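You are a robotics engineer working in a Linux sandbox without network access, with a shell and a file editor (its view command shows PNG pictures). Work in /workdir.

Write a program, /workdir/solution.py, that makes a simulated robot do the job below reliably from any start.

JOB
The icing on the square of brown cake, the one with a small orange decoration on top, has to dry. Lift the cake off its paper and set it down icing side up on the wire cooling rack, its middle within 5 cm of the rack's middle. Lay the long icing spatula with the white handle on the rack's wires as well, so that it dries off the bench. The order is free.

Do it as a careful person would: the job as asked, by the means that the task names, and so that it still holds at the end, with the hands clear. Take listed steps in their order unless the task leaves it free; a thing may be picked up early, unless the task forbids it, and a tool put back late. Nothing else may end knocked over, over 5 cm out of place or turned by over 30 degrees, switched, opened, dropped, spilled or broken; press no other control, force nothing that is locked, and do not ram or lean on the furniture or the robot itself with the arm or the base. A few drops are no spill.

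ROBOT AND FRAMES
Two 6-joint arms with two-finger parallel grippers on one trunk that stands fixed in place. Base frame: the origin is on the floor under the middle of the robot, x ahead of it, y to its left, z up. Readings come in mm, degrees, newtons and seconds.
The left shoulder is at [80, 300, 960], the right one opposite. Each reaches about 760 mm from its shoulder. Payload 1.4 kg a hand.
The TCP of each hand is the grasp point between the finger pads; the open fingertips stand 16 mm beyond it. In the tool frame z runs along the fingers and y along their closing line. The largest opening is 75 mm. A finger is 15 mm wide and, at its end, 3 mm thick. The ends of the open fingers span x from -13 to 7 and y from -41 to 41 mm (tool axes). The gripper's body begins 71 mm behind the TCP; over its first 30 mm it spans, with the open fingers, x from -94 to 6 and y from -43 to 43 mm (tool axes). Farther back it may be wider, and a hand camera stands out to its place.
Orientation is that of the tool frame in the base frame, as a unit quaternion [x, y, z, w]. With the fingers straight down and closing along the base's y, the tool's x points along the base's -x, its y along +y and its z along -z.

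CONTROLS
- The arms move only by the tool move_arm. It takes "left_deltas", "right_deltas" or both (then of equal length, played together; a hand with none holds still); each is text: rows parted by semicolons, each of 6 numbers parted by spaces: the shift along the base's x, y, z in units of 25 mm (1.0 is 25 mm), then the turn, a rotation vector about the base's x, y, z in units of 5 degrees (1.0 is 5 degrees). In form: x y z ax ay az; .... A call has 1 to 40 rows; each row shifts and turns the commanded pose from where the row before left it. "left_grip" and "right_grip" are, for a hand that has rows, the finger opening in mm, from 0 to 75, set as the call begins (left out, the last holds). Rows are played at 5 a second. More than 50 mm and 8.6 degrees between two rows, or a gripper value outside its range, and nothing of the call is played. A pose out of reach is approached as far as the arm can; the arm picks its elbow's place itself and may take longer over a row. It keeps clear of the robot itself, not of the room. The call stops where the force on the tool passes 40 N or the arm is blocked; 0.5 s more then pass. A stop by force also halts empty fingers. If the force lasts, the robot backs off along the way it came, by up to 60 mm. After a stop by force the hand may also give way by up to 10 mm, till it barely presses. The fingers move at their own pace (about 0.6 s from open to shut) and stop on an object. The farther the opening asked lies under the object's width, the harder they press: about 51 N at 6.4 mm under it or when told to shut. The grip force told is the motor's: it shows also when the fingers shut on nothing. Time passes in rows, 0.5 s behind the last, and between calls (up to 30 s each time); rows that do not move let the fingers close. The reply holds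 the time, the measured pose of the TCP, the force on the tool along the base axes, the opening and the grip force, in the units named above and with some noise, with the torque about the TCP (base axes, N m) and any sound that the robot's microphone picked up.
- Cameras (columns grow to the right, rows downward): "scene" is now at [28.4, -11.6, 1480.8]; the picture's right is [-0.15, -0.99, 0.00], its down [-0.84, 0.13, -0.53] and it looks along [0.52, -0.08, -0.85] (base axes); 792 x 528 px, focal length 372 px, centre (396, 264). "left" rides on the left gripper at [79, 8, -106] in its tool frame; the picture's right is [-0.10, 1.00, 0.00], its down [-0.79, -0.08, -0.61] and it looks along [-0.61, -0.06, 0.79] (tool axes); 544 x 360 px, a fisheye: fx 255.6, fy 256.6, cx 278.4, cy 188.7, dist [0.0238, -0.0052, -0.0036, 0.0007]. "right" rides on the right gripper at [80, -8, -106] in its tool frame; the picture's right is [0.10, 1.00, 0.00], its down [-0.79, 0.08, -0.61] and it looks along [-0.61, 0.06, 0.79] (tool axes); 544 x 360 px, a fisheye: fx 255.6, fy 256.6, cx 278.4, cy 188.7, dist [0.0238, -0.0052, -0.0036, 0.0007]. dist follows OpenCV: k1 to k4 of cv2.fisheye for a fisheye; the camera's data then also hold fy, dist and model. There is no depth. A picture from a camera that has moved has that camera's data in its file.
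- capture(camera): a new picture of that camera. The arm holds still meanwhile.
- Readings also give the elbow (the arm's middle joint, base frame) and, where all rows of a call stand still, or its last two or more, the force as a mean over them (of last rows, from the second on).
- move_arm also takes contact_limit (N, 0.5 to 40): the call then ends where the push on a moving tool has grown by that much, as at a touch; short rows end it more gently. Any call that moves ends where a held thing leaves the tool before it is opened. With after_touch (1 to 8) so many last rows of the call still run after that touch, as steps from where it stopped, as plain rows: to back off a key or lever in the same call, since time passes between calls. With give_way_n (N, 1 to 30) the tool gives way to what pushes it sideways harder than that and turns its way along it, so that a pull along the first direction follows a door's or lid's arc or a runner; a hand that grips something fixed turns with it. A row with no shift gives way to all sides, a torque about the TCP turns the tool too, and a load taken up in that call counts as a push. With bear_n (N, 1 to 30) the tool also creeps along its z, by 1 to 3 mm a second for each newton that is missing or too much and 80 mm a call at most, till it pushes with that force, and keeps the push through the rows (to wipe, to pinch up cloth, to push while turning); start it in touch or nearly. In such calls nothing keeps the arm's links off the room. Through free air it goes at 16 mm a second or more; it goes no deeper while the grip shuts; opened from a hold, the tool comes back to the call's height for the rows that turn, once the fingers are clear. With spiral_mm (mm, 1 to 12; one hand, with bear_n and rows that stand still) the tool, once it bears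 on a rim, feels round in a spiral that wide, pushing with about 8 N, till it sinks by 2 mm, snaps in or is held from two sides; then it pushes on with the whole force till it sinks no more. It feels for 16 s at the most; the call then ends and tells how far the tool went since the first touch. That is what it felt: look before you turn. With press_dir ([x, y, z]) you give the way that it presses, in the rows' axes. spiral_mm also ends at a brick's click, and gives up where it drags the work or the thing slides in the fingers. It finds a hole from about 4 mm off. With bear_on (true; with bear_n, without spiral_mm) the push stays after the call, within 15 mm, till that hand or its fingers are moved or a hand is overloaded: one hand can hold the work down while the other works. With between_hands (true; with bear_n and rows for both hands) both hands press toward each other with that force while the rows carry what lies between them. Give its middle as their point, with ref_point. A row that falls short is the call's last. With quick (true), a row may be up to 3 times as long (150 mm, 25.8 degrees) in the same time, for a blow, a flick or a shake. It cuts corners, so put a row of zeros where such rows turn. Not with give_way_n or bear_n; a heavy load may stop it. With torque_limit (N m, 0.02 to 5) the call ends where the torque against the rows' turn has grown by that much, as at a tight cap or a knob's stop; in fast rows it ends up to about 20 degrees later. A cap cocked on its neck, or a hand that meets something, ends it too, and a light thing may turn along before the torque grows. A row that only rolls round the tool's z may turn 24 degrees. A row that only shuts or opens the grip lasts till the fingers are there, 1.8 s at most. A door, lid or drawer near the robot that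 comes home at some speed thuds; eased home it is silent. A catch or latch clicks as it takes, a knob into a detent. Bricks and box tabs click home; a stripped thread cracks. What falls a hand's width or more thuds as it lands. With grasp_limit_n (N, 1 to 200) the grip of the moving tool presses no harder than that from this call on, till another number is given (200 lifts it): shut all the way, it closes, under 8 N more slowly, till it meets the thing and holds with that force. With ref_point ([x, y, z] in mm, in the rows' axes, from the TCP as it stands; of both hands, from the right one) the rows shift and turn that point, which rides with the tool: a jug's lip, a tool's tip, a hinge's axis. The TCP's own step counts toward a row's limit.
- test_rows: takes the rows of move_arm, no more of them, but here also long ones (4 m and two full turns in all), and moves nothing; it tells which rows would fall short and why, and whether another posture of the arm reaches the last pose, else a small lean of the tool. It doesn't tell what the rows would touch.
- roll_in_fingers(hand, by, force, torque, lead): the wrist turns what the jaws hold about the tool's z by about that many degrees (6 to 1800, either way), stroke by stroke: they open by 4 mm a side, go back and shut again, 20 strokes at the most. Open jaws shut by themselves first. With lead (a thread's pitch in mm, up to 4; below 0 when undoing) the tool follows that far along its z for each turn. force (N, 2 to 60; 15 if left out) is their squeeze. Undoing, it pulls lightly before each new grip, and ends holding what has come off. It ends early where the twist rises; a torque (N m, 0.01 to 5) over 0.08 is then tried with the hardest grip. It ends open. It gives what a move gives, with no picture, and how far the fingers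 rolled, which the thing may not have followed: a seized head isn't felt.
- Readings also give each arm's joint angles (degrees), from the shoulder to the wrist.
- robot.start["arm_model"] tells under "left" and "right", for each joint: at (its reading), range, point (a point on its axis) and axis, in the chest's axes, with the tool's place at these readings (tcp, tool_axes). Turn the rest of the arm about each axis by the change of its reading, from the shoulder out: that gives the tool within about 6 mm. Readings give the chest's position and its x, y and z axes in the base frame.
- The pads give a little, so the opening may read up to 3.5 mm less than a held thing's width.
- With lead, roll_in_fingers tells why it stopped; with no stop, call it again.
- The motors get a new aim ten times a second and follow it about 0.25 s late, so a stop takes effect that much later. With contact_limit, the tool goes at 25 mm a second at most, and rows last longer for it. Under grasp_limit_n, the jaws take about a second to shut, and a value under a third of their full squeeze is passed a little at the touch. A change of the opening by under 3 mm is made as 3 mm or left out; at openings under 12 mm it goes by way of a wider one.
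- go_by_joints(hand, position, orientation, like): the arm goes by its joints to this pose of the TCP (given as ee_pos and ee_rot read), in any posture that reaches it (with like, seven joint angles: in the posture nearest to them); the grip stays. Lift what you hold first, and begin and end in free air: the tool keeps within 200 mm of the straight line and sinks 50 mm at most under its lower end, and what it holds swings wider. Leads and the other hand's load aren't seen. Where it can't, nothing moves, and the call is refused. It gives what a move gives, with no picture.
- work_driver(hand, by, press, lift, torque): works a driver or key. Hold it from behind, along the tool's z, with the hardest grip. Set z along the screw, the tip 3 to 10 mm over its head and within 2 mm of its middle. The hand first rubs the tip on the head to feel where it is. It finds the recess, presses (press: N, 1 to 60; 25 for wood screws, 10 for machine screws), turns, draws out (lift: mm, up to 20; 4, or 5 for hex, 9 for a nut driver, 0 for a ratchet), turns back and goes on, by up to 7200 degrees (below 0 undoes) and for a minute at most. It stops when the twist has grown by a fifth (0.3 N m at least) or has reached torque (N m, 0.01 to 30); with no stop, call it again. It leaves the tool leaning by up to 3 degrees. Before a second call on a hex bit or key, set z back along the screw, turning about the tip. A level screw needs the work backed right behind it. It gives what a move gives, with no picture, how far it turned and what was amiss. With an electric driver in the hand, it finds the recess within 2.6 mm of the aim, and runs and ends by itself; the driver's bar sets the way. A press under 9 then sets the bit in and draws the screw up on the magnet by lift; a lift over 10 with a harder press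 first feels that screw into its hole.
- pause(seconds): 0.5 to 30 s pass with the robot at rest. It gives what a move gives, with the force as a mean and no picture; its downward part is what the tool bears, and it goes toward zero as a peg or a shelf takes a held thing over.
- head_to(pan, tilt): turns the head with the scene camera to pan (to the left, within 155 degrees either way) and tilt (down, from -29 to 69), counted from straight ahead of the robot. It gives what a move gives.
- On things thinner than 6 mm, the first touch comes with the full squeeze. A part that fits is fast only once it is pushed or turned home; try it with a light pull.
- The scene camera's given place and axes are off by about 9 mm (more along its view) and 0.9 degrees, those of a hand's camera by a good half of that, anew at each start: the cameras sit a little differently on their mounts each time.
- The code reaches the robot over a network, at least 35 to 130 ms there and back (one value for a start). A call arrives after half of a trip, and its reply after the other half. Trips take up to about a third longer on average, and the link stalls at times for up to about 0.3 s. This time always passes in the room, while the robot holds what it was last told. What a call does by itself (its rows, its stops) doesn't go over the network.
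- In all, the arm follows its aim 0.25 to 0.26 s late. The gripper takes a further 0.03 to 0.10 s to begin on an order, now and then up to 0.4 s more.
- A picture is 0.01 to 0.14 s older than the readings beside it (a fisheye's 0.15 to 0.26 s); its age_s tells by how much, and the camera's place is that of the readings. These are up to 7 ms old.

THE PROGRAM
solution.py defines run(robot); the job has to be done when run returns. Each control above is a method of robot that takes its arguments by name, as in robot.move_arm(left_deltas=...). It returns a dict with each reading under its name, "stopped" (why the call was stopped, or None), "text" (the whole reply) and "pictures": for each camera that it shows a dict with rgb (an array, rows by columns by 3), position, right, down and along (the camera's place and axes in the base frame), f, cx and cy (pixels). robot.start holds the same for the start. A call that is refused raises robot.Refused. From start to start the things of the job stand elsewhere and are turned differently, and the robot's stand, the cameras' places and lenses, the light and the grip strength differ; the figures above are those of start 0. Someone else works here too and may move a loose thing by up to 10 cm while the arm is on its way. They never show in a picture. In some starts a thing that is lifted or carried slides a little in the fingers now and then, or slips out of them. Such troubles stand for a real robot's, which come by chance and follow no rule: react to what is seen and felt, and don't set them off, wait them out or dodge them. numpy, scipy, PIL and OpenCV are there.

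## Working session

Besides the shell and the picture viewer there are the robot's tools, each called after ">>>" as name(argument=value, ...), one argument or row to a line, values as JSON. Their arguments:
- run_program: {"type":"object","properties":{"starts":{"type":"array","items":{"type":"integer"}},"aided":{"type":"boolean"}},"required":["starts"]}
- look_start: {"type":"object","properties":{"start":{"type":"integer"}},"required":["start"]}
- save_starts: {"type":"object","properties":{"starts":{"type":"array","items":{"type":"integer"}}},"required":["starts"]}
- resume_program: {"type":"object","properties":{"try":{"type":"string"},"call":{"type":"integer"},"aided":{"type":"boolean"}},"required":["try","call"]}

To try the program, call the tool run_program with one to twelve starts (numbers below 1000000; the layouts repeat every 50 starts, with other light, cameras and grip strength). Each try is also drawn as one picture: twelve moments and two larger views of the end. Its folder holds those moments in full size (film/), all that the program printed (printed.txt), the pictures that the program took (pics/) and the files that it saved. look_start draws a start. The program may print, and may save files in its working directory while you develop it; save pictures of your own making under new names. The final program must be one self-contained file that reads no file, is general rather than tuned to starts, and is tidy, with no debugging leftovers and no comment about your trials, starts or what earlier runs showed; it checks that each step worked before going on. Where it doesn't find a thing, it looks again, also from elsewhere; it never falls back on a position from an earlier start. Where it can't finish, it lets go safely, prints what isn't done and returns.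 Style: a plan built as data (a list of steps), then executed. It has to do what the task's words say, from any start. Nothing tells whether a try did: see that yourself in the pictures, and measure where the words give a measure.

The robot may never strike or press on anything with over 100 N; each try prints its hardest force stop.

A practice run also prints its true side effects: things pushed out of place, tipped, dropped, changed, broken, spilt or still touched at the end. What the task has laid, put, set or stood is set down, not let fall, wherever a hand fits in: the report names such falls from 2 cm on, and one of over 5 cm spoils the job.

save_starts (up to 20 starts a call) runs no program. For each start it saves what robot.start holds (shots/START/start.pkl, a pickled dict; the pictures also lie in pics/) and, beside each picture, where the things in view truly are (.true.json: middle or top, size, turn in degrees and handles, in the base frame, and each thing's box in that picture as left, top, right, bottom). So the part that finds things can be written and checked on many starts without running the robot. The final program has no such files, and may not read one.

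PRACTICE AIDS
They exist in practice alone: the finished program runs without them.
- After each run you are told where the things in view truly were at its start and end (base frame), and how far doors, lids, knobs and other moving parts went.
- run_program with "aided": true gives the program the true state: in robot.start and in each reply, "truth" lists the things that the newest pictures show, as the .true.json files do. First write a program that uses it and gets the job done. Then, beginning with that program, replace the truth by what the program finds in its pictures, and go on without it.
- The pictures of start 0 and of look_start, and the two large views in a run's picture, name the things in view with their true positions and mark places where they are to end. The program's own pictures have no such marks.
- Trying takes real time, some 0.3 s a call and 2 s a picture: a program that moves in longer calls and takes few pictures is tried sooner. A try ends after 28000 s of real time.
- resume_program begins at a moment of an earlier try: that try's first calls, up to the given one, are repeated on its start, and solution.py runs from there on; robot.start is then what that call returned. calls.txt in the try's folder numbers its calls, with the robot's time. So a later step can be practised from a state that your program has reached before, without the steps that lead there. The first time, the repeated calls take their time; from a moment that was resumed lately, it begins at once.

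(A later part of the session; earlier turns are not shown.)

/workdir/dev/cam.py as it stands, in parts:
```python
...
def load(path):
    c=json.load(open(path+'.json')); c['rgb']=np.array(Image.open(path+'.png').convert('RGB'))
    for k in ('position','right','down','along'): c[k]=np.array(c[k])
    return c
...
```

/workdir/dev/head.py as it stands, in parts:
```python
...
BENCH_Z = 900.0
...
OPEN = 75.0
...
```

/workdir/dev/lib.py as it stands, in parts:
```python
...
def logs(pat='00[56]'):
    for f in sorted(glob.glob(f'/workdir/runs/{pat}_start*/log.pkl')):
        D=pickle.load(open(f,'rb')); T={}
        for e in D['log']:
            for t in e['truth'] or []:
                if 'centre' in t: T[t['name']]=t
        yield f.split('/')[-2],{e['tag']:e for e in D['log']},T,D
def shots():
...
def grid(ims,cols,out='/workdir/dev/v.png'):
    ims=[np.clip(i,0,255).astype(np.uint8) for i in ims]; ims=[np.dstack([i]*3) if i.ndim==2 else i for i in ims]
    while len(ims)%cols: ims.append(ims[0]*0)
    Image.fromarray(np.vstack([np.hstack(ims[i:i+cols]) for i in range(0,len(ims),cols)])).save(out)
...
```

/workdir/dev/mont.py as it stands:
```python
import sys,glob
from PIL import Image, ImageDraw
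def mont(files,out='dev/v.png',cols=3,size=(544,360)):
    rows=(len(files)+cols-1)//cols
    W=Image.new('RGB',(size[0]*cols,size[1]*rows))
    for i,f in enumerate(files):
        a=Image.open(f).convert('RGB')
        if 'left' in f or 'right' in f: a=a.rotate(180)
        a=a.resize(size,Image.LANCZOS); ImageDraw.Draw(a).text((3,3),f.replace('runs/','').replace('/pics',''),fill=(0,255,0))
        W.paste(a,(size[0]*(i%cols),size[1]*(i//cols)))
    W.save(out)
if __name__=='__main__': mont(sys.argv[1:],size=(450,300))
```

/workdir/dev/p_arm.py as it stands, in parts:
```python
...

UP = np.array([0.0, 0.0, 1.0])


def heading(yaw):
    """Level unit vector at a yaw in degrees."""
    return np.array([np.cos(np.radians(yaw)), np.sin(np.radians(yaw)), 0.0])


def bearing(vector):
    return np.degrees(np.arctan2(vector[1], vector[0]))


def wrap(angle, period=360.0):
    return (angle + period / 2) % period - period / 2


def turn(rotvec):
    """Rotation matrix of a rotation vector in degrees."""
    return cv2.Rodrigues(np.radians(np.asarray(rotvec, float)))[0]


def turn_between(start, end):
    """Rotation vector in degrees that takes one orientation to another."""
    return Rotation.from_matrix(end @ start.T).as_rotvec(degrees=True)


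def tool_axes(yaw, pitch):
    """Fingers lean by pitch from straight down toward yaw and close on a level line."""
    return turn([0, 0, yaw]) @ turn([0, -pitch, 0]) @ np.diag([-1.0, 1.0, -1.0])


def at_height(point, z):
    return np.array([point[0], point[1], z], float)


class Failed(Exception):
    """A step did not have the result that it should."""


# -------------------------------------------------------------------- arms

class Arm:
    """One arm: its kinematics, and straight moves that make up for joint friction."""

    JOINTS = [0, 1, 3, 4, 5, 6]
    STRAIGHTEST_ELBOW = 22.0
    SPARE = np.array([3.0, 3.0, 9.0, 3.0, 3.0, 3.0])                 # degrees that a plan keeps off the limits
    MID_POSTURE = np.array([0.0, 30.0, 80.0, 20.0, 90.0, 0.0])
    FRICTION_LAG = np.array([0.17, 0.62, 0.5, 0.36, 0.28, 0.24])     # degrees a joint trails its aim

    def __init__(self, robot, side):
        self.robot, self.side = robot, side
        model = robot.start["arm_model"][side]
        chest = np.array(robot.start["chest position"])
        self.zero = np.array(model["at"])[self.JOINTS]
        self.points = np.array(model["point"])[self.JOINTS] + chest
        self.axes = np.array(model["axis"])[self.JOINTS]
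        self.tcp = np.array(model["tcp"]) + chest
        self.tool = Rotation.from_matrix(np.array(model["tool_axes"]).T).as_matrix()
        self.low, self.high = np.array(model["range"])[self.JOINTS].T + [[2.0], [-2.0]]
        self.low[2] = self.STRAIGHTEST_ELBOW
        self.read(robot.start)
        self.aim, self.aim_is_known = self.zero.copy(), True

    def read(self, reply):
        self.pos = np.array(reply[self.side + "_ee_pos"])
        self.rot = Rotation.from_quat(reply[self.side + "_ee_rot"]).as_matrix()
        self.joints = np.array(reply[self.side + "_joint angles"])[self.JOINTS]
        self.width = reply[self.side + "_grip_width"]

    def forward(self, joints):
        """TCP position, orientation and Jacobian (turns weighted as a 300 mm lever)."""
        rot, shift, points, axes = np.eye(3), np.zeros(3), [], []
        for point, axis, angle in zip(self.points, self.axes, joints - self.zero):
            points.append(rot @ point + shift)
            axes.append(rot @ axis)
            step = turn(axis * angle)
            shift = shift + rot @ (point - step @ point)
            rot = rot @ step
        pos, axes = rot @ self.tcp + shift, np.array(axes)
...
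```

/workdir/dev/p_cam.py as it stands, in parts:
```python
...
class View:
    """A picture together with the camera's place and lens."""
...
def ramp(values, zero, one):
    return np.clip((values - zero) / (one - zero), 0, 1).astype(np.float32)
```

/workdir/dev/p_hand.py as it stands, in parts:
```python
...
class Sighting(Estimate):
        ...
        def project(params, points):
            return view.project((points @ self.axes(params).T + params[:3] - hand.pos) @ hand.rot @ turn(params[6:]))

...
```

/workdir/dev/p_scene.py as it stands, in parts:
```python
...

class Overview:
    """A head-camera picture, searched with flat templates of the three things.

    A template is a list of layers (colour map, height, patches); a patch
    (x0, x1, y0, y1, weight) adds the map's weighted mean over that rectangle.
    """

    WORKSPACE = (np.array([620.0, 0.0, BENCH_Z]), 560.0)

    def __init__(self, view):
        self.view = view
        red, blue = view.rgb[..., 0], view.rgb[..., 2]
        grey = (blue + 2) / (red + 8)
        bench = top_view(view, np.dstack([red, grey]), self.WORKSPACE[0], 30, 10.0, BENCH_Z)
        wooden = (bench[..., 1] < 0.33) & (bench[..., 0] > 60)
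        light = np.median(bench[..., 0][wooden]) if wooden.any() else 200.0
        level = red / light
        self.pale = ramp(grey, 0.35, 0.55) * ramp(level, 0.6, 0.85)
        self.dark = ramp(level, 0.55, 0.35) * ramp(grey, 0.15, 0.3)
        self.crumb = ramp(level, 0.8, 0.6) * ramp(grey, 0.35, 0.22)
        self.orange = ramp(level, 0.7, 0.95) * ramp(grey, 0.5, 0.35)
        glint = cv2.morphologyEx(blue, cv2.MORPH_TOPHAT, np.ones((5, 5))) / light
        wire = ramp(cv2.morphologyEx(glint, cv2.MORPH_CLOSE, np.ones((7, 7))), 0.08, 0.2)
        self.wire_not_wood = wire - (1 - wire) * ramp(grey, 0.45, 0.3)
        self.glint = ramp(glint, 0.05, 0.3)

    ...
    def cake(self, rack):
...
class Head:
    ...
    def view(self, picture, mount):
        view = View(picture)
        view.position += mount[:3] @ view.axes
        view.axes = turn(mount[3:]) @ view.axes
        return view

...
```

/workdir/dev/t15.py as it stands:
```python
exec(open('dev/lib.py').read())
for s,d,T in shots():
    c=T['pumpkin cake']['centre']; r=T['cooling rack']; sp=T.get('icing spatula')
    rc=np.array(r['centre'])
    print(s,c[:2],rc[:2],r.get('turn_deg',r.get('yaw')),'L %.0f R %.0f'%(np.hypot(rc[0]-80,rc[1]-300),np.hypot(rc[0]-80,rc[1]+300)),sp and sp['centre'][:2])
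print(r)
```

>>> run_program(
  starts=[0,15],
  aided=true,
)

```text
start 0: the program crashed; ended at 95 s after 66 calls; force stops 0; side effects: cake square is still touched; picture: runs/010_start0/film.png
truly, at the start (base frame, mm): pumpkin cake middle [773.0, 303.0, 925.0]; cooling rack top [545.0, -27.0, 918.0], turned 136.0 degrees; icing spatula middle [658.0, -335.0, 915.0], turned -10.0 degrees; cooling rack middle [545.0, -27.0, 909.0], turned 136.0 degrees; flour sack middle [455.0, 490.0, 553.0], turned -90.0 degrees; cinnamon roll middle [502.0, 689.0, 929.0]
truly, at the end (base frame, mm): pumpkin cake middle [725.0, 300.0, 936.0]; cooling rack top [545.0, -27.0, 918.0], turned 136.0 degrees; icing spatula middle [658.0, -335.0, 915.0], turned -10.0 degrees; paper square middle [749.0, 316.0, 901.0], its own corners [[701.0, 405.0, 900.0], [656.0, 286.0, 900.0], [802.0, 223.0, 900.0], [807.0, 363.0, 905.0]], 100% lying open; cooling rack middle [545.0, -27.0, 909.0], turned 136.0 degrees; icing crumb middle [686.0, 501.0, 901.0], turned -10.0 degrees; icing crumb middle [721.0, 522.0, 901.0], turned 0.0 degrees; clear cake box middle [1100.0, 250.0, 918.0], turned -90.0 degrees; cinnamon roll middle [665.0, 704.0, 931.0]; cinnamon roll middle [793.0, 710.0, 933.0]; crumpled rag middle [984.0, -138.0, 916.0], its own corners [[1027.0, -47.0, 901.0], [951.0, -135.0, 901.0], [926.0, -226.0, 901.0], [1080.0, -168.0, 902.0]], 38% lying open; cinnamon roll middle [502.0, 689.0, 929.0]
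True [773.4 288.8 897.7   0.    0.    2.1   5.8   0.2   4.1] 1.0
3 Grip(at=array([-22. ,   0. ,  32.7]), yaw=0, pitch=58)
True 0.88 [ 0.  -2.2  2.1] 32.7 ([773.0, 303.0, 925.0], 963.0)
54.4 ([775.0, 300.0, 925.0], 964.0)
[-27.7  -4.3   3.2] 54.4 ([747.0, 301.0, 925.0], 964.0)
[-30.2  -2.6  37.8] 54.0 ([743.0, 301.0, 956.0], 995.0)
[-28.9  -4.3   3.3] 54.0 ([745.0, 301.0, 925.0], 964.0)
True [745.3 298.  898.2   0.1  -0.1   8.9   0.8   0.4   1.4] 0.99
2 Grip(at=array([-6. ,  0. , 23.4]), yaw=0, pitch=54)
True 0.84 [ 2.2 -1.7  1.6] 34.1 ([744.0, 301.0, 925.0], 963.0)
58.8 ([745.0, 299.0, 925.0], 964.0)
[-8.1 -2.4  0.8] 58.8 ([734.0, 299.0, 925.0], 964.0)
Traceback (most recent call last):
  File "solution.py", line 636, in run
    L.settle(*s.tool_pose(g,back,40),step=5); print(L.pos-p,L.width,tr(robot)); L.view()
    ~~~~~~~~^^^^^^^^^^^^^^^^^^^^^^^^^^^^^^^^
  File "solution.py", line 168, in settle
    self.move(pos + trim, rot, 5.0)
    ~~~~~~~~~^^^^^^^^^^^^^^^^^^^^^^
  File "solution.py", line 152, in move
    raise Failed(f"the way is out of the {self.side} arm's reach")
<run_path>.Failed: the way is out of the left arm's reach

start 15: the program crashed; ended at 44 s after 28 calls; force stops 0; side effects: cake square is still touched; picture: runs/010_start15/film.png
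truly, at the start (base frame, mm): pumpkin cake middle [773.0, 203.0, 925.0]; cooling rack top [663.0, -167.0, 918.0], turned 165.0 degrees; icing spatula middle [570.0, -402.0, 915.0], turned -3.0 degrees; cinnamon roll middle [502.0, 589.0, 929.0]; flour sack middle [455.0, 390.0, 553.0], turned -90.0 degrees; cooling rack middle [663.0, -167.0, 909.0], turned 165.0 degrees
truly, at the end (base frame, mm): pumpkin cake middle [744.0, 201.0, 939.0]; icing spatula middle [570.0, -402.0, 915.0], turned -3.0 degrees; paper square middle [739.0, 217.0, 901.0], its own corners [[687.0, 303.0, 900.0], [648.0, 182.0, 900.0], [797.0, 126.0, 900.0], [794.0, 266.0, 905.0]], 100% lying open; icing crumb middle [686.0, 401.0, 901.0], turned -10.0 degrees; icing crumb middle [721.0, 422.0, 901.0], turned 0.0 degrees; cooling rack middle [663.0, -167.0, 909.0], turned 165.0 degrees; clear cake box middle [1100.0, 150.0, 918.0], turned -90.0 degrees; cinnamon roll middle [665.0, 604.0, 931.0]; cinnamon roll middle [793.0, 610.0, 933.0]; cinnamon roll middle [502.0, 589.0, 929.0]
True [770.7 202.9 897.7   0.   -0.   11.    0.6   0.4   0.5] 0.98
1 Grip(at=array([-38. ,   0. ,  32.7]), yaw=0, pitch=58)
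True 0.9 [ 0.7 -2.9  2. ] 31.0 ([773.0, 203.0, 925.0], 963.0)
45.5 ([777.0, 202.0, 925.0], 964.0)
[-28.8  -5.2   0.1] 45.5 ([747.0, 202.0, 925.0], 964.0)
Traceback (most recent call last):
  File "solution.py", line 636, in run
    L.settle(*s.tool_pose(g,back,40),step=5); print(L.pos-p,L.width,tr(robot)); L.view()
    ~~~~~~~~^^^^^^^^^^^^^^^^^^^^^^^^^^^^^^^^
  File "solution.py", line 162, in settle
    self.move(pos, rot, step, **options)
    ~~~~~~~~~^^^^^^^^^^^^^^^^^^^^^^^^^^^
  File "solution.py", line 158, in move
    self.play(aims, **options)
    ~~~~~~~~~^^^^^^^^^^^^^^^^^
  File "solution.py", line 204, in play
    raise Failed(reply["stopped"])
<run_path>.Failed: stopped in row 9 (left hand): the held thing left the tool; the commanded pose is now the measured one
```

```bash
cd /workdir && sed -i "s/    c=T\['pumpkin cake'\]/    if s<17 or 'cooling rack' not in T or 'pumpkin cake' not in T: continue\n    c=T['pumpkin cake']/; s/^print(r)//" dev/t15.py && python3 dev/t15.py
```

```text
18 [773.0, 303.0] [622.   0.] 150.0 L 619 R 619 [600.0, -303.0]
19 [773.0, 303.0] [627. -11.] 5.0 L 629 R 619 [619.0, -330.0]
20 [773.0, 353.0] [656.  60.] -161.0 L 624 R 679 [604.0, -271.0]
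21 [773.0, 353.0] [617.  84.] -17.0 L 579 R 660 [695.0, -302.0]
22 [773.0, 303.0] [596. -16.] -93.0 L 605 R 589 [599.0, -329.0]
23 [773.0, 303.0] [527.  30.] 0.0 L 522 R 556 [504.0, -208.0]
24 [773.0, 303.0] [562. -51.] -100.0 L 596 R 543 [657.0, -295.0]
25 [773.0, 253.0] [613. -83.] 133.0 L 656 R 575 [657.0, -370.0]
26 [723.0, 353.0] [542.  57.] -27.0 L 522 R 584 [456.0, -288.0]
27 [773.0, 303.0] [619. -11.] 94.0 L 622 R 612 [408.0, -333.0]
28 [773.0, 303.0] [610. -16.] 132.0 L 617 R 601 [592.0, -348.0]
30 [723.0, 353.0] [561.  11.] -85.0 L 561 R 573 [530.0, -268.0]
31 [773.0, 403.0] [667.  81.] -114.0 L 627 R 700 [583.0, -228.0]
32 [723.0, 353.0] [502.  96.] 16.0 L 469 R 579 [559.0, -263.0]
33 [773.0, 303.0] [572. -88.] -2.0 L 627 R 536 [632.0, -378.0]
34 [773.0, 303.0] [ 666. -102.] -171.0 L 711 R 619 [665.0, -316.0]
```

```bash
cd /workdir && ls runs/010_start0/pics/*.png | xargs -n1 basename | tr '\n' ' '; echo; ls runs/010_start15/pics/*.png | xargs -n1 basename | tr '\n' ' '
```

```text
000_left.png 000_right.png 000_scene.png 008_scene.png 012_left.png 015_left.png 017_left.png 019_left.png 021_left.png 024_left.png 027_left.png 028_right.png 031_right.png 032_left.png 035_right.png 036_left.png 043_right.png 044_left.png 047_right.png 048_left.png 055_left.png 057_left.png 060_left.png 062_left.png 066_left.png 067_right.png 071_right.png 072_left.png 074_right.png 075_left.png 
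000_left.png 000_right.png 000_scene.png 008_scene.png 012_left.png 014_left.png 016_left.png 019_left.png 022_left.png 023_right.png 028_right.png 029_left.png 032_right.png 033_left.png 
```

```bash
cd /workdir && python3 dev/mont.py runs/010_start0/pics/{027_left,032_left,044_left,066_left,072_left}.png runs/010_start15/pics/{022_left,029_left,033_left}.png runs/010_start0/pics/012_left.png && python3 - <<'E'
from PIL import Image
W=Image.new('RGB',(1350,400))
for i,n in enumerate(('028','043','067')):
    a=Image.open(f'/workdir/runs/010_start0/pics/{n}_right.png').rotate(180).crop((60,110,285,310)).resize((450,400),Image.LANCZOS); W.paste(a,(450*i,0))
W.save('/workdir/dev/m0.png')
E
```

```text
(no output)
```

View /workdir/dev/v.png

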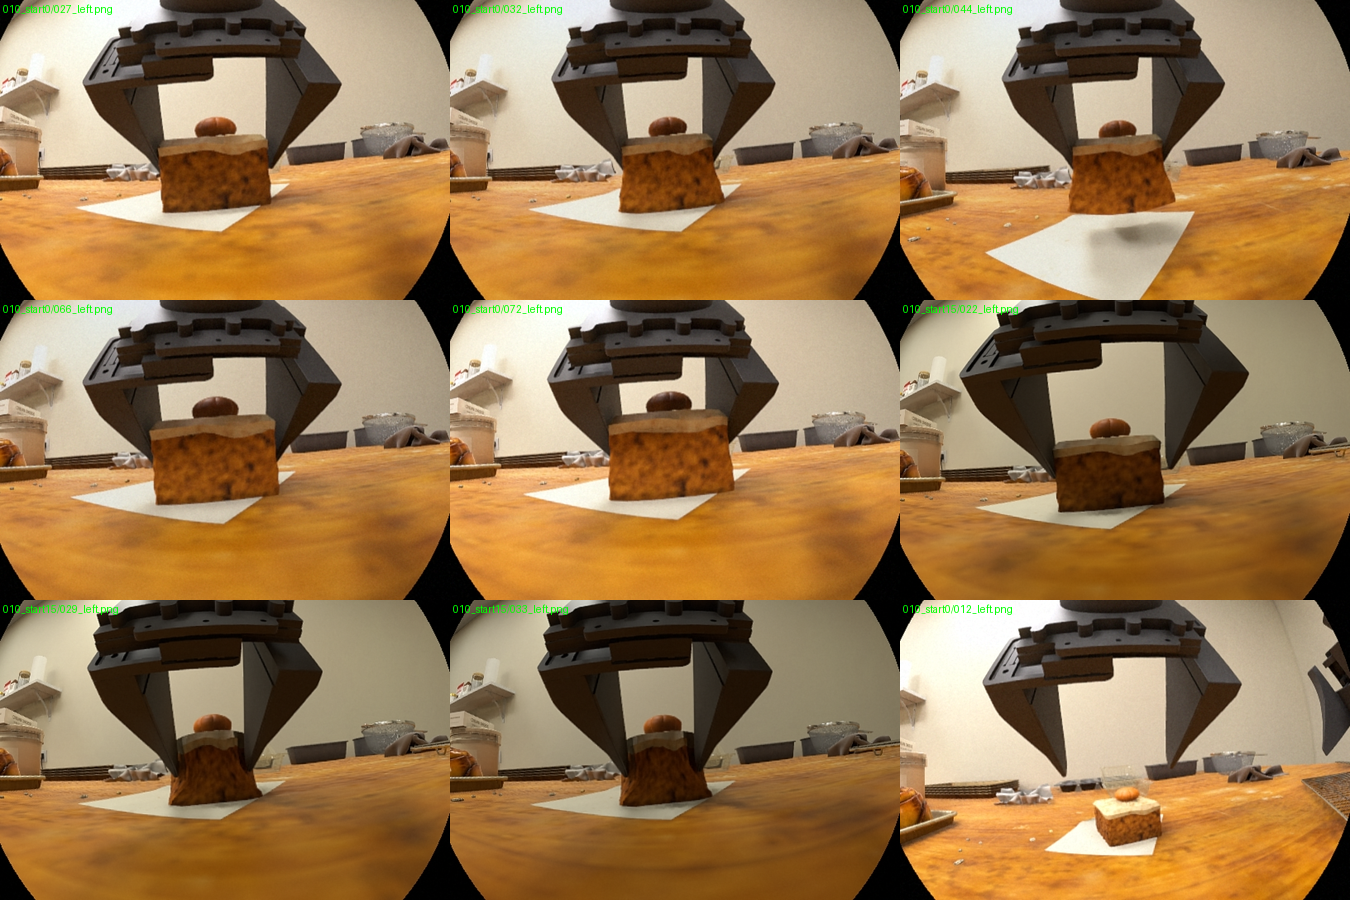

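View /workdir/dev/m0.png

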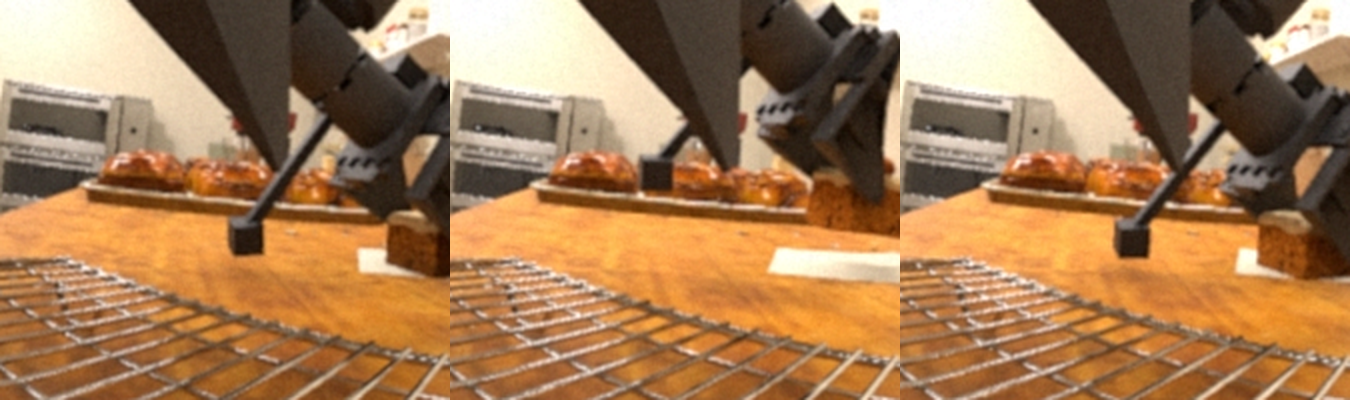

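```bash
cd /workdir && python3 - <<'E'
import pickle,numpy as np
np.set_printoptions(precision=3,suppress=True,linewidth=200)
for s in (0,5):
    d=pickle.load(open(f'shots/{s}/start.pkl','rb'))
    for side in ('left','right')[:2 if s else 1]:
        m=d['arm_model'][side]
        print(s,side,d['chest position'],m['at'],m['range']); print(np.c_[m['point'],m['axis']]); print(m['tcp'],m['tool_axes'])
E
cat dev/t6.py
```

```text
0 left [0.1, -0.1, 959.8] [0.29, 7.9, 0.0, 118.19, 53.54, 89.71, -0.16] [[-148.0, 173.0], [-88.0, 118.0], [0.0, 0.0], [2.0, 175.0], [-88.0, 88.0], [2.0, 178.0], [-118.0, 118.0]]
[[ 60.    300.    -40.9     0.      0.     -1.   ]
 [ 80.    299.9     0.      0.005   1.      0.   ]
 [ 80.    299.9     0.      0.      0.      0.   ]
 [116.3   299.7   261.5     0.005   1.      0.   ]
 [349.6   298.5   165.6     0.005   1.      0.   ]
 [389.6   298.4    91.9     1.     -0.005   0.006]
 [350.3   298.4    56.4    -0.006   0.005   1.   ]]
[307.1, 298.0, -74.9] [[-1.0, 0.0078, -0.0065], [0.0078, 1.0, -0.0051], [0.0064, -0.0052, -1.0]]
5 left [0.2, 0.1, 960.0] [-0.2, 4.8, 0.0, 87.42, 87.5, 90.03, -0.22] [[-148.0, 173.0], [-88.0, 118.0], [0.0, 0.0], [2.0, 175.0], [-88.0, 88.0], [2.0, 178.0], [-118.0, 118.0]]
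[[ 60.    300.    -40.9     0.      0.     -1.   ]
 [ 80.    300.      0.     -0.004   1.      0.   ]
 [ 80.    300.      0.      0.      0.      0.   ]
 [102.1   300.1   263.1    -0.004   1.      0.   ]
 [349.3   301.    313.5    -0.004   1.      0.   ]
 [389.1   301.2   239.7     1.      0.004   0.005]
 [349.8   301.1   204.2    -0.005  -0.001   1.   ]]
[306.4, 301.1, 73.0] [[-1.0, 0.0003, -0.0048], [0.0003, 1.0, 0.0006], [0.0048, 0.0006, -1.0]]
5 right [0.2, 0.1, 960.0] [-36.24, 1.43, 0.0, 90.8, 87.68, 89.64, -35.97] [[-148.0, 173.0], [-88.0, 118.0], [0.0, 0.0], [2.0, 175.0], [-88.0, 88.0], [2.0, 178.0], [-118.0, 118.0]]
[[  60.    -300.     -40.9      0.       0.       1.   ]
 [  76.1   -311.8      0.       0.591    0.806    0.   ]
 [  76.1   -311.8      0.       0.       0.       0.   ]
 [  81.5   -315.7    263.9      0.591    0.806    0.   ]
 [ 280.8   -461.8    314.3      0.591    0.806    0.   ]
 [ 312.7   -485.3    240.4     -0.806    0.591   -0.002]
 [ 281.    -461.8    205.       0.005    0.004   -1.   ]]
[237.7, -461.0, 73.8] [[-1.0, 0.0048, -0.0049], [0.0047, 1.0, 0.0041], [0.005, 0.0041, -1.0]]
from lib import *
def ev(n,pic,T):
    t=time.time(); o=Overview(View(pic)); r=o.rack(); s=o.spatula(r); c=o.cake(r); out=f'{n:>12}'
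    for p,k,per in ((r,'cooling rack',180),(s,'icing spatula',360),(c,'pumpkin cake',180)):
        if k not in T: out+=' |'+' '*24; continue
        e=p.pos[:2]-T[k]['centre'][:2]; out+=f" | {e[0]:5.0f}{e[1]:5.0f} {wrap(p.yaw-T[k].get('yaw',10.5),per):6.1f} {p.score:5.2f} "
    print(out,f'{time.time()-t:.1f}s')
for n,E,T,D in logs(): ev(n,E['scene']['pic'],T)
for s,d,T in shots():
    if s in (2,6,9,10,12,15,25,27,28,32,33): ev(s,d['pictures']['scene'],T)
```

View /workdir/runs/010_start15/pics/008_scene.png

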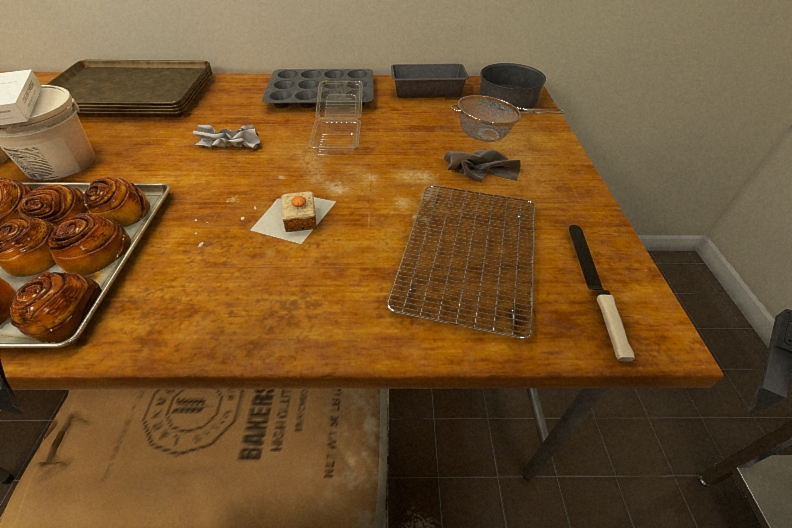

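```bash
cd /workdir && cp dev/p_arm.py dev/p_arm_old.py && python3 - <<'E'
s=open('dev/p_arm.py').read()
s=s[:s.index('# -------------------------------------------------------------------- arms')]
s=s.replace('''UP = np.array([0.0, 0.0, 1.0])
''','''UP = np.array([0.0, 0.0, 1.0])
FINGERS_DOWN = np.diag([-1.0, 1.0, -1.0])
''').replace("@ np.diag([-1.0, 1.0, -1.0])\n\n\ndef at_h","@ FINGERS_DOWN\n\n\ndef at_h")
s+='''# -------------------------------------------------------------------- arms

class Arm:
    """One arm: its kinematics, and straight moves that make up for joint friction.

    Its joints are swing, shoulder, elbow, and the wrist's pitch, yaw and roll.
    """

    SHOULDER_OFFSET, UPPER_ARM, FOREARM, WRIST = 20.0, 264.0, 252.3, 74.0
    TCP_FROM_WRIST = np.array([44.0, 0.0, 166.5])
    STRAIGHT_ELBOW = 13.8
    LOW = np.array([-140.0, -86.0, 22.0, -86.0, -86.0, -116.0])      # a straighter elbow shakes
    HIGH = np.array([140.0, 116.0, 170.0, 86.0, 86.0, 116.0])
    SPARE = np.array([4.0, 4.0, 9.0, 4.0, 4.0, 4.0])                 # what a plan keeps off these limits
    FRICTION_LAG = np.array([0.17, 0.62, 0.5, 0.36, 0.28, 0.24])     # how far a joint trails its aim

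    def __init__(self, robot, side):
        self.robot, self.side = robot, side
        self.outward = 1 if side == "left" else -1
        self.shoulder = np.array([60.0, 300.0 * self.outward, 960.0])
        self.read(robot.start)
        self.aim = self.inverse(self.pos, self.rot)

    def read(self, reply):
        self.pos = np.array(reply[self.side + "_ee_pos"])
        self.rot = Rotation.from_quat(reply[self.side + "_ee_rot"]).as_matrix()
        self.posture = list(reply[self.side + "_joint angles"])
        self.width = reply[self.side + "_grip_width"]

    def forward(self, joints):
        plane = turn(joints[0] * UP)
        leans = np.cumsum(joints[1:4]) - [0, self.STRAIGHT_ELBOW, 0]
        links = [turn([0, lean, 0]) @ UP for lean in leans]
        wrist = np.dot([self.UPPER_ARM, self.FOREARM, self.WRIST], links) + [self.SHOULDER_OFFSET, 0, 0]
        rot = plane @ Rotation.from_euler("YXZ", [leans[2] - 180, *joints[4:]], degrees=True).as_matrix() @ FINGERS_DOWN
        return self.shoulder + plane @ wrist + rot @ self.TCP_FROM_WRIST, rot

    def inverse(self, pos, rot):
        """Joint angles for a pose, whatever their limits; the elbow is straight if it is too far."""
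        wrist = pos - rot @ self.TCP_FROM_WRIST - self.shoulder
        plane = turn(bearing(wrist) * UP)
        pitch, yaw, roll = Rotation.from_matrix(plane.T @ rot @ FINGERS_DOWN).as_euler("YXZ", degrees=True)
        out, _, up = wrist @ plane + self.WRIST * turn([0, pitch, 0]) @ UP - [self.SHOULDER_OFFSET, 0, 0]
        a, b = self.UPPER_ARM, self.FOREARM
        bend = np.degrees(np.arccos(np.clip((out ** 2 + up ** 2 - a ** 2 - b ** 2) / (2 * a * b), -1, 1)))
        shoulder = bearing([up, out]) - bearing(b * heading(bend) + [a, 0, 0])
        elbow = bend + self.STRAIGHT_ELBOW
        return np.array([bearing(wrist), shoulder, elbow, pitch + 180 - shoulder - elbow, yaw, roll])

    def reaches(self, *poses):
        joints = np.array([self.inverse(*pose) for pose in poses])
        return np.all((self.LOW + self.SPARE < joints) & (joints < self.HIGH - self.SPARE))

    def move(self, pos, rot, step=25.0, **options):
        """Go along a straight line, `step` mm to a row, each joint's aim leading it by its lag."""
        shift, swing = pos - self.pos, turn_between(self.rot, rot)
        count = int(max(np.linalg.norm(shift), 6 * np.linalg.norm(swing)) / step) + 1
        joints = self.inverse(self.pos, self.rot)
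        lead, aims = self.aim - joints, []
        for part in np.arange(1, count + 1) / count:
            ahead = np.clip(self.inverse(self.pos + part * shift, turn(part * swing) @ self.rot), self.LOW, self.HIGH)
            change, joints = ahead - joints, ahead
            moving = np.clip(np.abs(change) / (0.2 * self.FRICTION_LAG), 0, 1) ** 2
            lead = lead + moving * (np.sign(change) * self.FRICTION_LAG - lead)
            rows = int(np.abs(change).max() / (0.4 * step)) + 1
            aims += [joints + lead - change * left / rows for left in reversed(range(rows))]
        self.play(aims, **options)

    def settle(self, pos, rot, step=15.0, **options):
        """Move, then correct until the readings show the hand there."""
        self.move(pos, rot, step, **options)
        trim = np.zeros(3)
        for _ in range(4):
            if np.linalg.norm(pos - self.pos) < 4:
                break
            trim += np.clip(0.4 * (pos - self.pos), -3, 3)
            self.move(pos + trim, rot, 5.0)
        require(np.linalg.norm(pos - self.pos) < 15, f"the {self.side} hand does not get to its place")

    def relax(self):
        """Aim at where the arm is, so that it presses on nothing."""
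        self.play([self.inverse(self.pos, self.rot)])

    def grip(self, opening, squeeze=200.0):
        """Set the fingers and wait until they stand still."""
        self.play([], still=3, grip=opening, grasp_limit_n=squeeze)
        for _ in range(5):
            before = self.width
            self.play([])
            if abs(self.width - before) < 0.6:
                break

    def play(self, aims, still=1, grip=None, **options):
        """Send joint aims as rows of tool motion, and keep track of the aim that is left."""
        poses = [self.forward(self.aim)]
        for aim in aims:
            (start, axes), (end, end_axes) = poses[-1], self.forward(aim)
            swing = turn_between(axes, end_axes)
            count = int(max(np.linalg.norm(end - start) / 45, np.linalg.norm(swing) / 8)) + 1
            poses += [(start + part * (end - start), turn(part * swing) @ axes)
                      for part in np.arange(1, count + 1) / count]
        poses += poses[-1:] * still
        rows = [np.r_[(b[0] - a[0]) / 25, turn_between(a[1], b[1]) / 5] for a, b in zip(poses, poses[1:])]
        if grip is not None:
            options[self.side + "_grip"] = grip
        for first in range(0, len(rows), 40):
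            options[self.side + "_deltas"] = "; ".join(" ".join(f"{v:.4f}" for v in row)
                                                       for row in rows[first:first + 40])
            reply = self.robot.move_arm(**options)
            self.read(reply)
            if reply["stopped"]:
                self.aim = self.inverse(self.pos, self.rot)
                raise Failed(reply["stopped"])
        self.aim = aims[-1] if aims else self.aim

    def park(self):
        """Rise and go aside, out of the head camera's view; end with an aim that is known exactly."""
        pos, rot = np.array([240.0, 460.0 * self.outward, 1050.0]), tool_axes(35 * self.outward, 15)
        if np.linalg.norm(self.pos - pos) < 10:
            return
        if self.pos[2] < BENCH_Z + 110:
            inward = heading(bearing(self.shoulder - self.pos))
            above = [at_height(self.pos, BENCH_Z + 135) + back * inward for back in range(0, 100, 10)]
            self.move(next((p for p in above if self.reaches((p, self.rot))), above[0]), self.rot)
        self.move(pos, rot, 35.0, grip=OPEN)
        self.read(self.robot.go_by_joints(hand=self.side, position=pos.tolist(), like=self.posture,
                                          orientation=Rotation.from_matrix(rot).as_quat().tolist()))
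        self.aim = self.inverse(pos, rot)
'''
s=s.replace('''    """A step did not have the result that it should."""
''','''    """A step did not have the result that it should."""


def require(condition, otherwise):
    if not condition:
        raise Failed(otherwise)
''')
open('dev/p_arm.py','w').write(s)
E
cat > dev/t16.py <<'E'
exec(open('dev/lib.py').read())
class R: pass
r=R(); r.start=pickle.load(open('shots/0/start.pkl','rb'))
A={s:Arm(r,s) for s in ('left','right')}
out=[]
for n,E,T,D in logs('00[567]'):
    for e in D['log']:
        if e['pos'] is None: continue
        best=None
        for s,a in A.items():
            q=a.inverse(e['pos'],e['rot']); o=a.outward
            qq=np.array([-o*q[0],q[1],q[2],q[3],90+o*q[4],o*q[5]])
            d=qq-e['q']
            p,Rm=a.forward(q)
            if best is None or np.abs(d).max()<np.abs(best[:6]).max(): best=np.r_[d,np.linalg.norm(p-e['pos']),np.abs(Rm-e['rot']).max()]
        out.append(best)
out=np.array(out); print(len(out),np.median(out,0),out.std(0))
t=time.time(); [a.inverse(e['pos'],e['rot']) for i in range(1000)]; print(time.time()-t,'ms')
for s,d,T in shots():
    if s<12: print(s,d['left_ee_pos'],d['right_ee_pos'])
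E
python3 dev/t16.py; cd dev; python3 t6.py
```

```text
  005_start2 |     0    5   -1.0  0.76  |    -2    4    0.0  0.88  |     8   10    0.5  0.92  0.7s
  005_start5 |    -4    8   -1.0  0.66  |    -6   10   -1.0  0.96  |    -2    6    2.5  0.93  0.7s
  005_start6 |     9  -17    1.0  0.79  |    14  -20   -1.0  0.95  |    -5  -13    1.5  0.89  0.6s
  006_start0 |    16   -1    1.0  0.75  |    24   -4    0.0  0.97  |    14    6  -13.5  0.67  0.6s
  006_start1 |   -12   10    0.0  0.71  |   -10   16    0.0  0.95  |   -26   -0   -0.5  0.85  0.6s
 006_start10 |    -0   -4    1.0  0.76  |    -2  -10    0.0  0.97  |     6    4    0.5  0.88  0.7s
 006_start13 |   -10   11    0.0  0.50  |   -12   12    0.0  0.93  |   -18   -4   -5.5  0.74  0.7s
 006_start15 |   -12   15    1.0  0.75  |    -8   18    0.0  0.96  |    -9   12   -0.5  0.78  0.7s
 006_start17 |     0   10    0.0  0.78  |     0   12    0.0  0.94  |     1   11    1.5  0.68  0.7s
 006_start23 |    20   -6    0.0  0.55  |    21  -10   -2.0  0.96  |    31   -2    0.5  0.89  0.7s
 006_start26 |     8   -5    0.0  0.75  |     6   -8   -1.0  0.98  |    17    0    0.5  0.92  0.7s
  006_start3 |   -14  -10    0.0  0.63  |   -11  -10    0.0  0.98  |   -22  -14    0.5  0.84  0.7s
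 006_start31 |   -16    2    0.0  0.74  |   -12    6   -1.0  0.98  |   -30  -18    0.5  0.90  0.7s
  006_start8 |   -16  -10    0.0  0.86  |   -16  -10   -1.0  0.94  |   -12  -11    0.5  0.93  0.7s
           2 |     2    5   -1.0  0.77  |     1    4    0.0  0.70  |    12   10    0.5  0.93  0.7s
           6 |     9  -17    1.0  0.78  |    24  -18   -2.0  0.63  |    -4  -13    2.5  0.88  0.7s
           9 |    -2   -8    0.0  0.75  |     5  -11   -1.0  0.97  |     3   -4    0.5  0.83  0.7s
          10 |    -4   -2    1.0  0.76  |  -402   50   74.0  0.54  |     4    6    0.5  0.90  0.7s
          12 |     4   12   -1.0  0.82  |    16    8   -2.0  0.71  |    23   20    0.5  0.90  0.7s
          15 |   -11   15    1.0  0.77  |  -434   94   88.0  0.61  |    -8   13   -1.5  0.80  0.7s
          25 |    -1  -16   -1.0  0.79  |     6  -20   -2.0  0.63  |    10  -20   -1.5  0.84  0.7s
          27 |     1   31    0.0  0.82  |     6   32    0.0  0.57  |    10   40    2.5  0.89  0.7s
          28 |    16    1    0.0  0.71  |    23   -2    0.0  0.92  |    32   24    1.5  0.81  0.6s
          32 |    -0    2    0.0  0.68  |    -2   -1    0.0  0.98  |    13    7    0.5  0.86  0.6s
          33 |     4   12    0.0  0.80  |     6   16   -2.0  0.53  |     4    9    0.5  0.90  0.6sTraceback (most recent call last):
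  File "/workdir/dev/t16.py", line 13, in <module>
    d=qq-e['q']
         ~^^^^^
KeyError: 'q'
```

```bash
cd /workdir && sed -i "s/if e\['pos'\] is None: continue/if e.get('q') is None: continue/" dev/t16.py && python3 dev/t16.py; cat > dev/t17.py <<'E'
exec(open('dev/lib.py').read())
ims=[]
for n,E,T,D in logs('006'):
    if n[4:] not in('start0','start13','start17','start15','start8'): continue
    o=Overview(View(E['scene']['pic'])); c=o.cake(None); u,v=o.view.project(c.pos+20*UP).astype(int)
    for a in (o.view.rgb,o.pale*255,o.crumb*255,o.orange*255):
        ims.append(cv2.resize(a[v-32:v+32,u-40:u+40],None,fx=3,fy=3,interpolation=cv2.INTER_NEAREST))
grid(ims,4)
E
python3 dev/t17.py
```

```text
30 [ 0.01 -0.02  0.05 -0.01  0.    0.02  0.    0.  ] [0.04 0.05 0.09 0.09 0.06 0.06 0.   0.  ]
0.07096624374389648 ms
0 [307.0, 297.8, 885.0] [307.9, -302.6, 884.9]
1 [306.0, 299.7, 884.3] [302.9, -302.2, 884.3]
2 [305.5, 298.9, 885.1] [307.6, -302.3, 884.7]
3 [306.8, 300.8, 884.7] [302.8, -300.5, 884.6]
4 [307.5, 299.1, 884.7] [302.3, -302.3, 884.3]
5 [306.4, 301.0, 1032.9] [237.6, -460.8, 1033.8]
6 [305.9, 300.1, 884.5] [307.0, -299.4, 884.3]
7 [306.8, 297.1, 1033.0] [237.5, -460.8, 1033.8]
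8 [302.8, 298.1, 891.0] [306.7, -300.3, 884.5]
9 [306.6, 302.4, 884.5] [302.9, -300.2, 884.4]
10 [307.0, 300.4, 884.5] [301.7, -245.0, 884.3]
11 [305.7, 298.0, 885.5] [306.8, -301.9, 884.4]
```

View /workdir/dev/v.png

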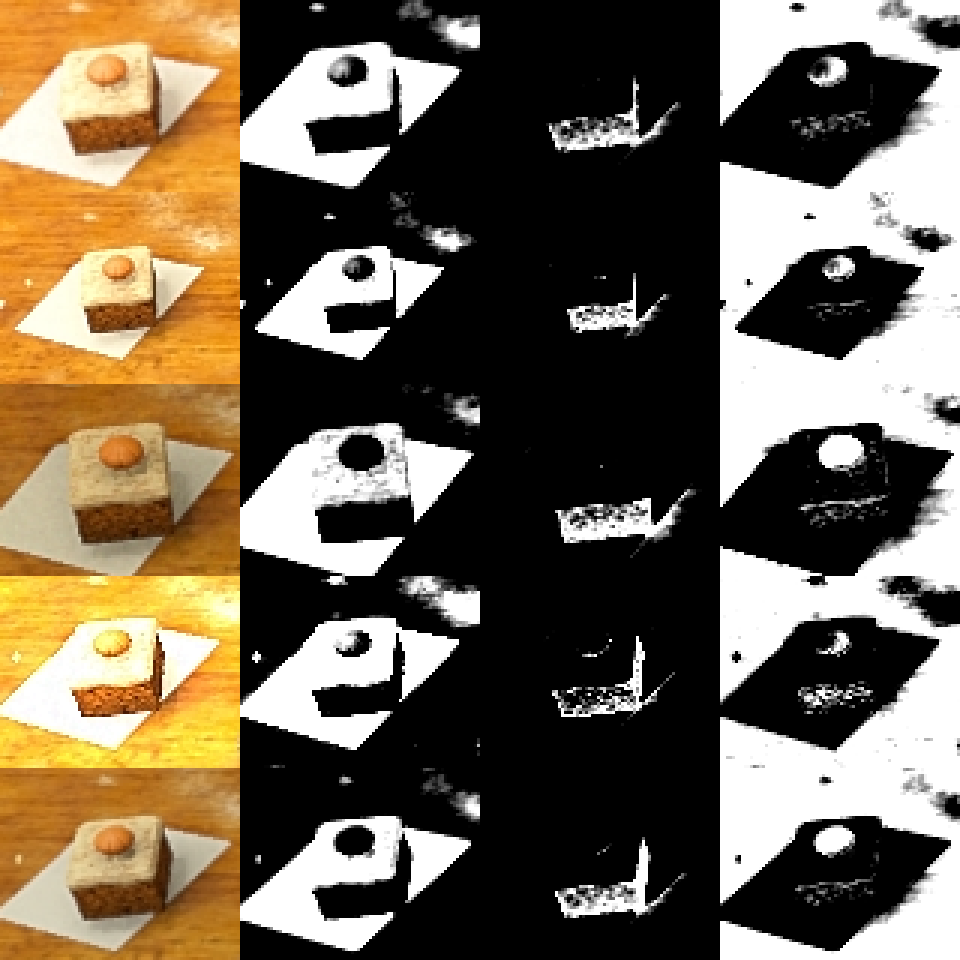

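```bash
cd /workdir && python3 - <<'E'
s=open('dev/p_scene.py').read()
s=s.replace("""        self.crumb = ramp(level, 0.8, 0.6) * ramp(grey, 0.35, 0.22)
        self.orange = ramp(level, 0.7, 0.95) * ramp(grey, 0.5, 0.35)
        glint = cv2.morphologyEx(blue, cv2.MORPH_TOPHAT, np.ones((5, 5))) / light
        wire = ramp(cv2.morphologyEx(glint, cv2.MORPH_CLOSE, np.ones((7, 7))), 0.08, 0.2)
""","""        self.crumb = closed(ramp(level, 0.85, 0.65) * ramp(grey, 0.35, 0.22), 3)
        self.orange = ramp(level, 0.7, 0.95) * ramp(blue / (closed(blue, 21) + 1), 0.85, 0.65) * closed(self.pale, 21)
        glint = (blue + closed(-blue, 5)) / light
        wire = ramp(closed(glint, 7), 0.08, 0.2)
""")
s=s.replace("""class Overview:""",'''def closed(image, size):
    """An image with its dark gaps under `size` pixels filled."""
    return cv2.morphologyEx(image, cv2.MORPH_CLOSE, np.ones((size, size)))


class Overview:''')
open('dev/p_scene.py','w').write(s)
E
cat > dev/t18.py <<'E'
exec(open('dev/lib.py').read())
def ev(n,pic,T):
    o=Overview(View(pic)); c=o.cake(None); u,v=o.view.project(c.pos+30*UP).astype(int)
    for a in (o.crumb,o.orange): a[max(0,v-28):v+28,u-28:u+28]=0
    f=o.cake(None)
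    return f"{str(n)[-7:]}: {wrap(c.yaw-10.5,180):.0f} {c.score:.2f}/{f.score:.2f}"
print(*[ev(n,E['scene']['pic'],T) for n,E,T,D in logs()],sep=' | ')
print(*[ev(s,d['pictures']['scene'],T) for s,d,T in shots()],sep=' | ')
E
python3 dev/t18.py
```

```text
_start2: 2 0.96/0.58 | _start5: 2 0.98/0.61 | _start6: 2 0.93/0.53 | _start0: 0 0.88/0.60 | _start1: 0 0.91/0.59 | start10: 0 0.94/0.56 | start13: 0 0.88/0.54 | start15: -0 0.82/0.59 | start17: 2 0.96/0.66 | start23: 2 0.94/0.58 | start26: 2 0.97/0.59 | _start3: 0 0.88/0.63 | start31: 0 0.93/0.60 | _start8: 0 0.97/0.64
0: 2 0.91/0.59 | 1: 0 0.94/0.58 | 2: 0 0.98/0.54 | 3: -0 0.91/0.62 | 4: 0 0.92/0.57 | 5: 2 0.98/0.56 | 6: 2 0.93/0.56 | 7: 2 0.97/0.61 | 8: 2 0.97/0.61 | 9: 0 0.88/0.60 | 10: 0 0.96/0.57 | 11: 2 0.93/0.60 | 12: 0 0.95/0.51 | 13: -0 0.91/0.52 | 14: 0 0.98/0.69 | 15: -2 0.83/0.57 | 16: 2 0.96/0.58 | 17: 2 0.98/0.67 | 18: 0 0.95/0.59 | 19: -2 0.88/0.61 | 20: 2 0.96/0.59 | 21: 2 0.96/0.56 | 22: -0 0.94/0.57 | 23: 0 0.92/0.60 | 24: -0 0.96/0.54 | 25: -2 0.87/0.56 | 26: 2 0.97/0.56 | 27: 2 0.94/0.61 | 28: 2 0.85/0.57 | 29: 2 0.97/0.66 | 30: 2 0.93/0.58 | 31: 0 0.92/0.58 | 32: 2 1.00/0.57 | 33: 0 0.98/0.50 | 34: 0 0.90/0.57
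```

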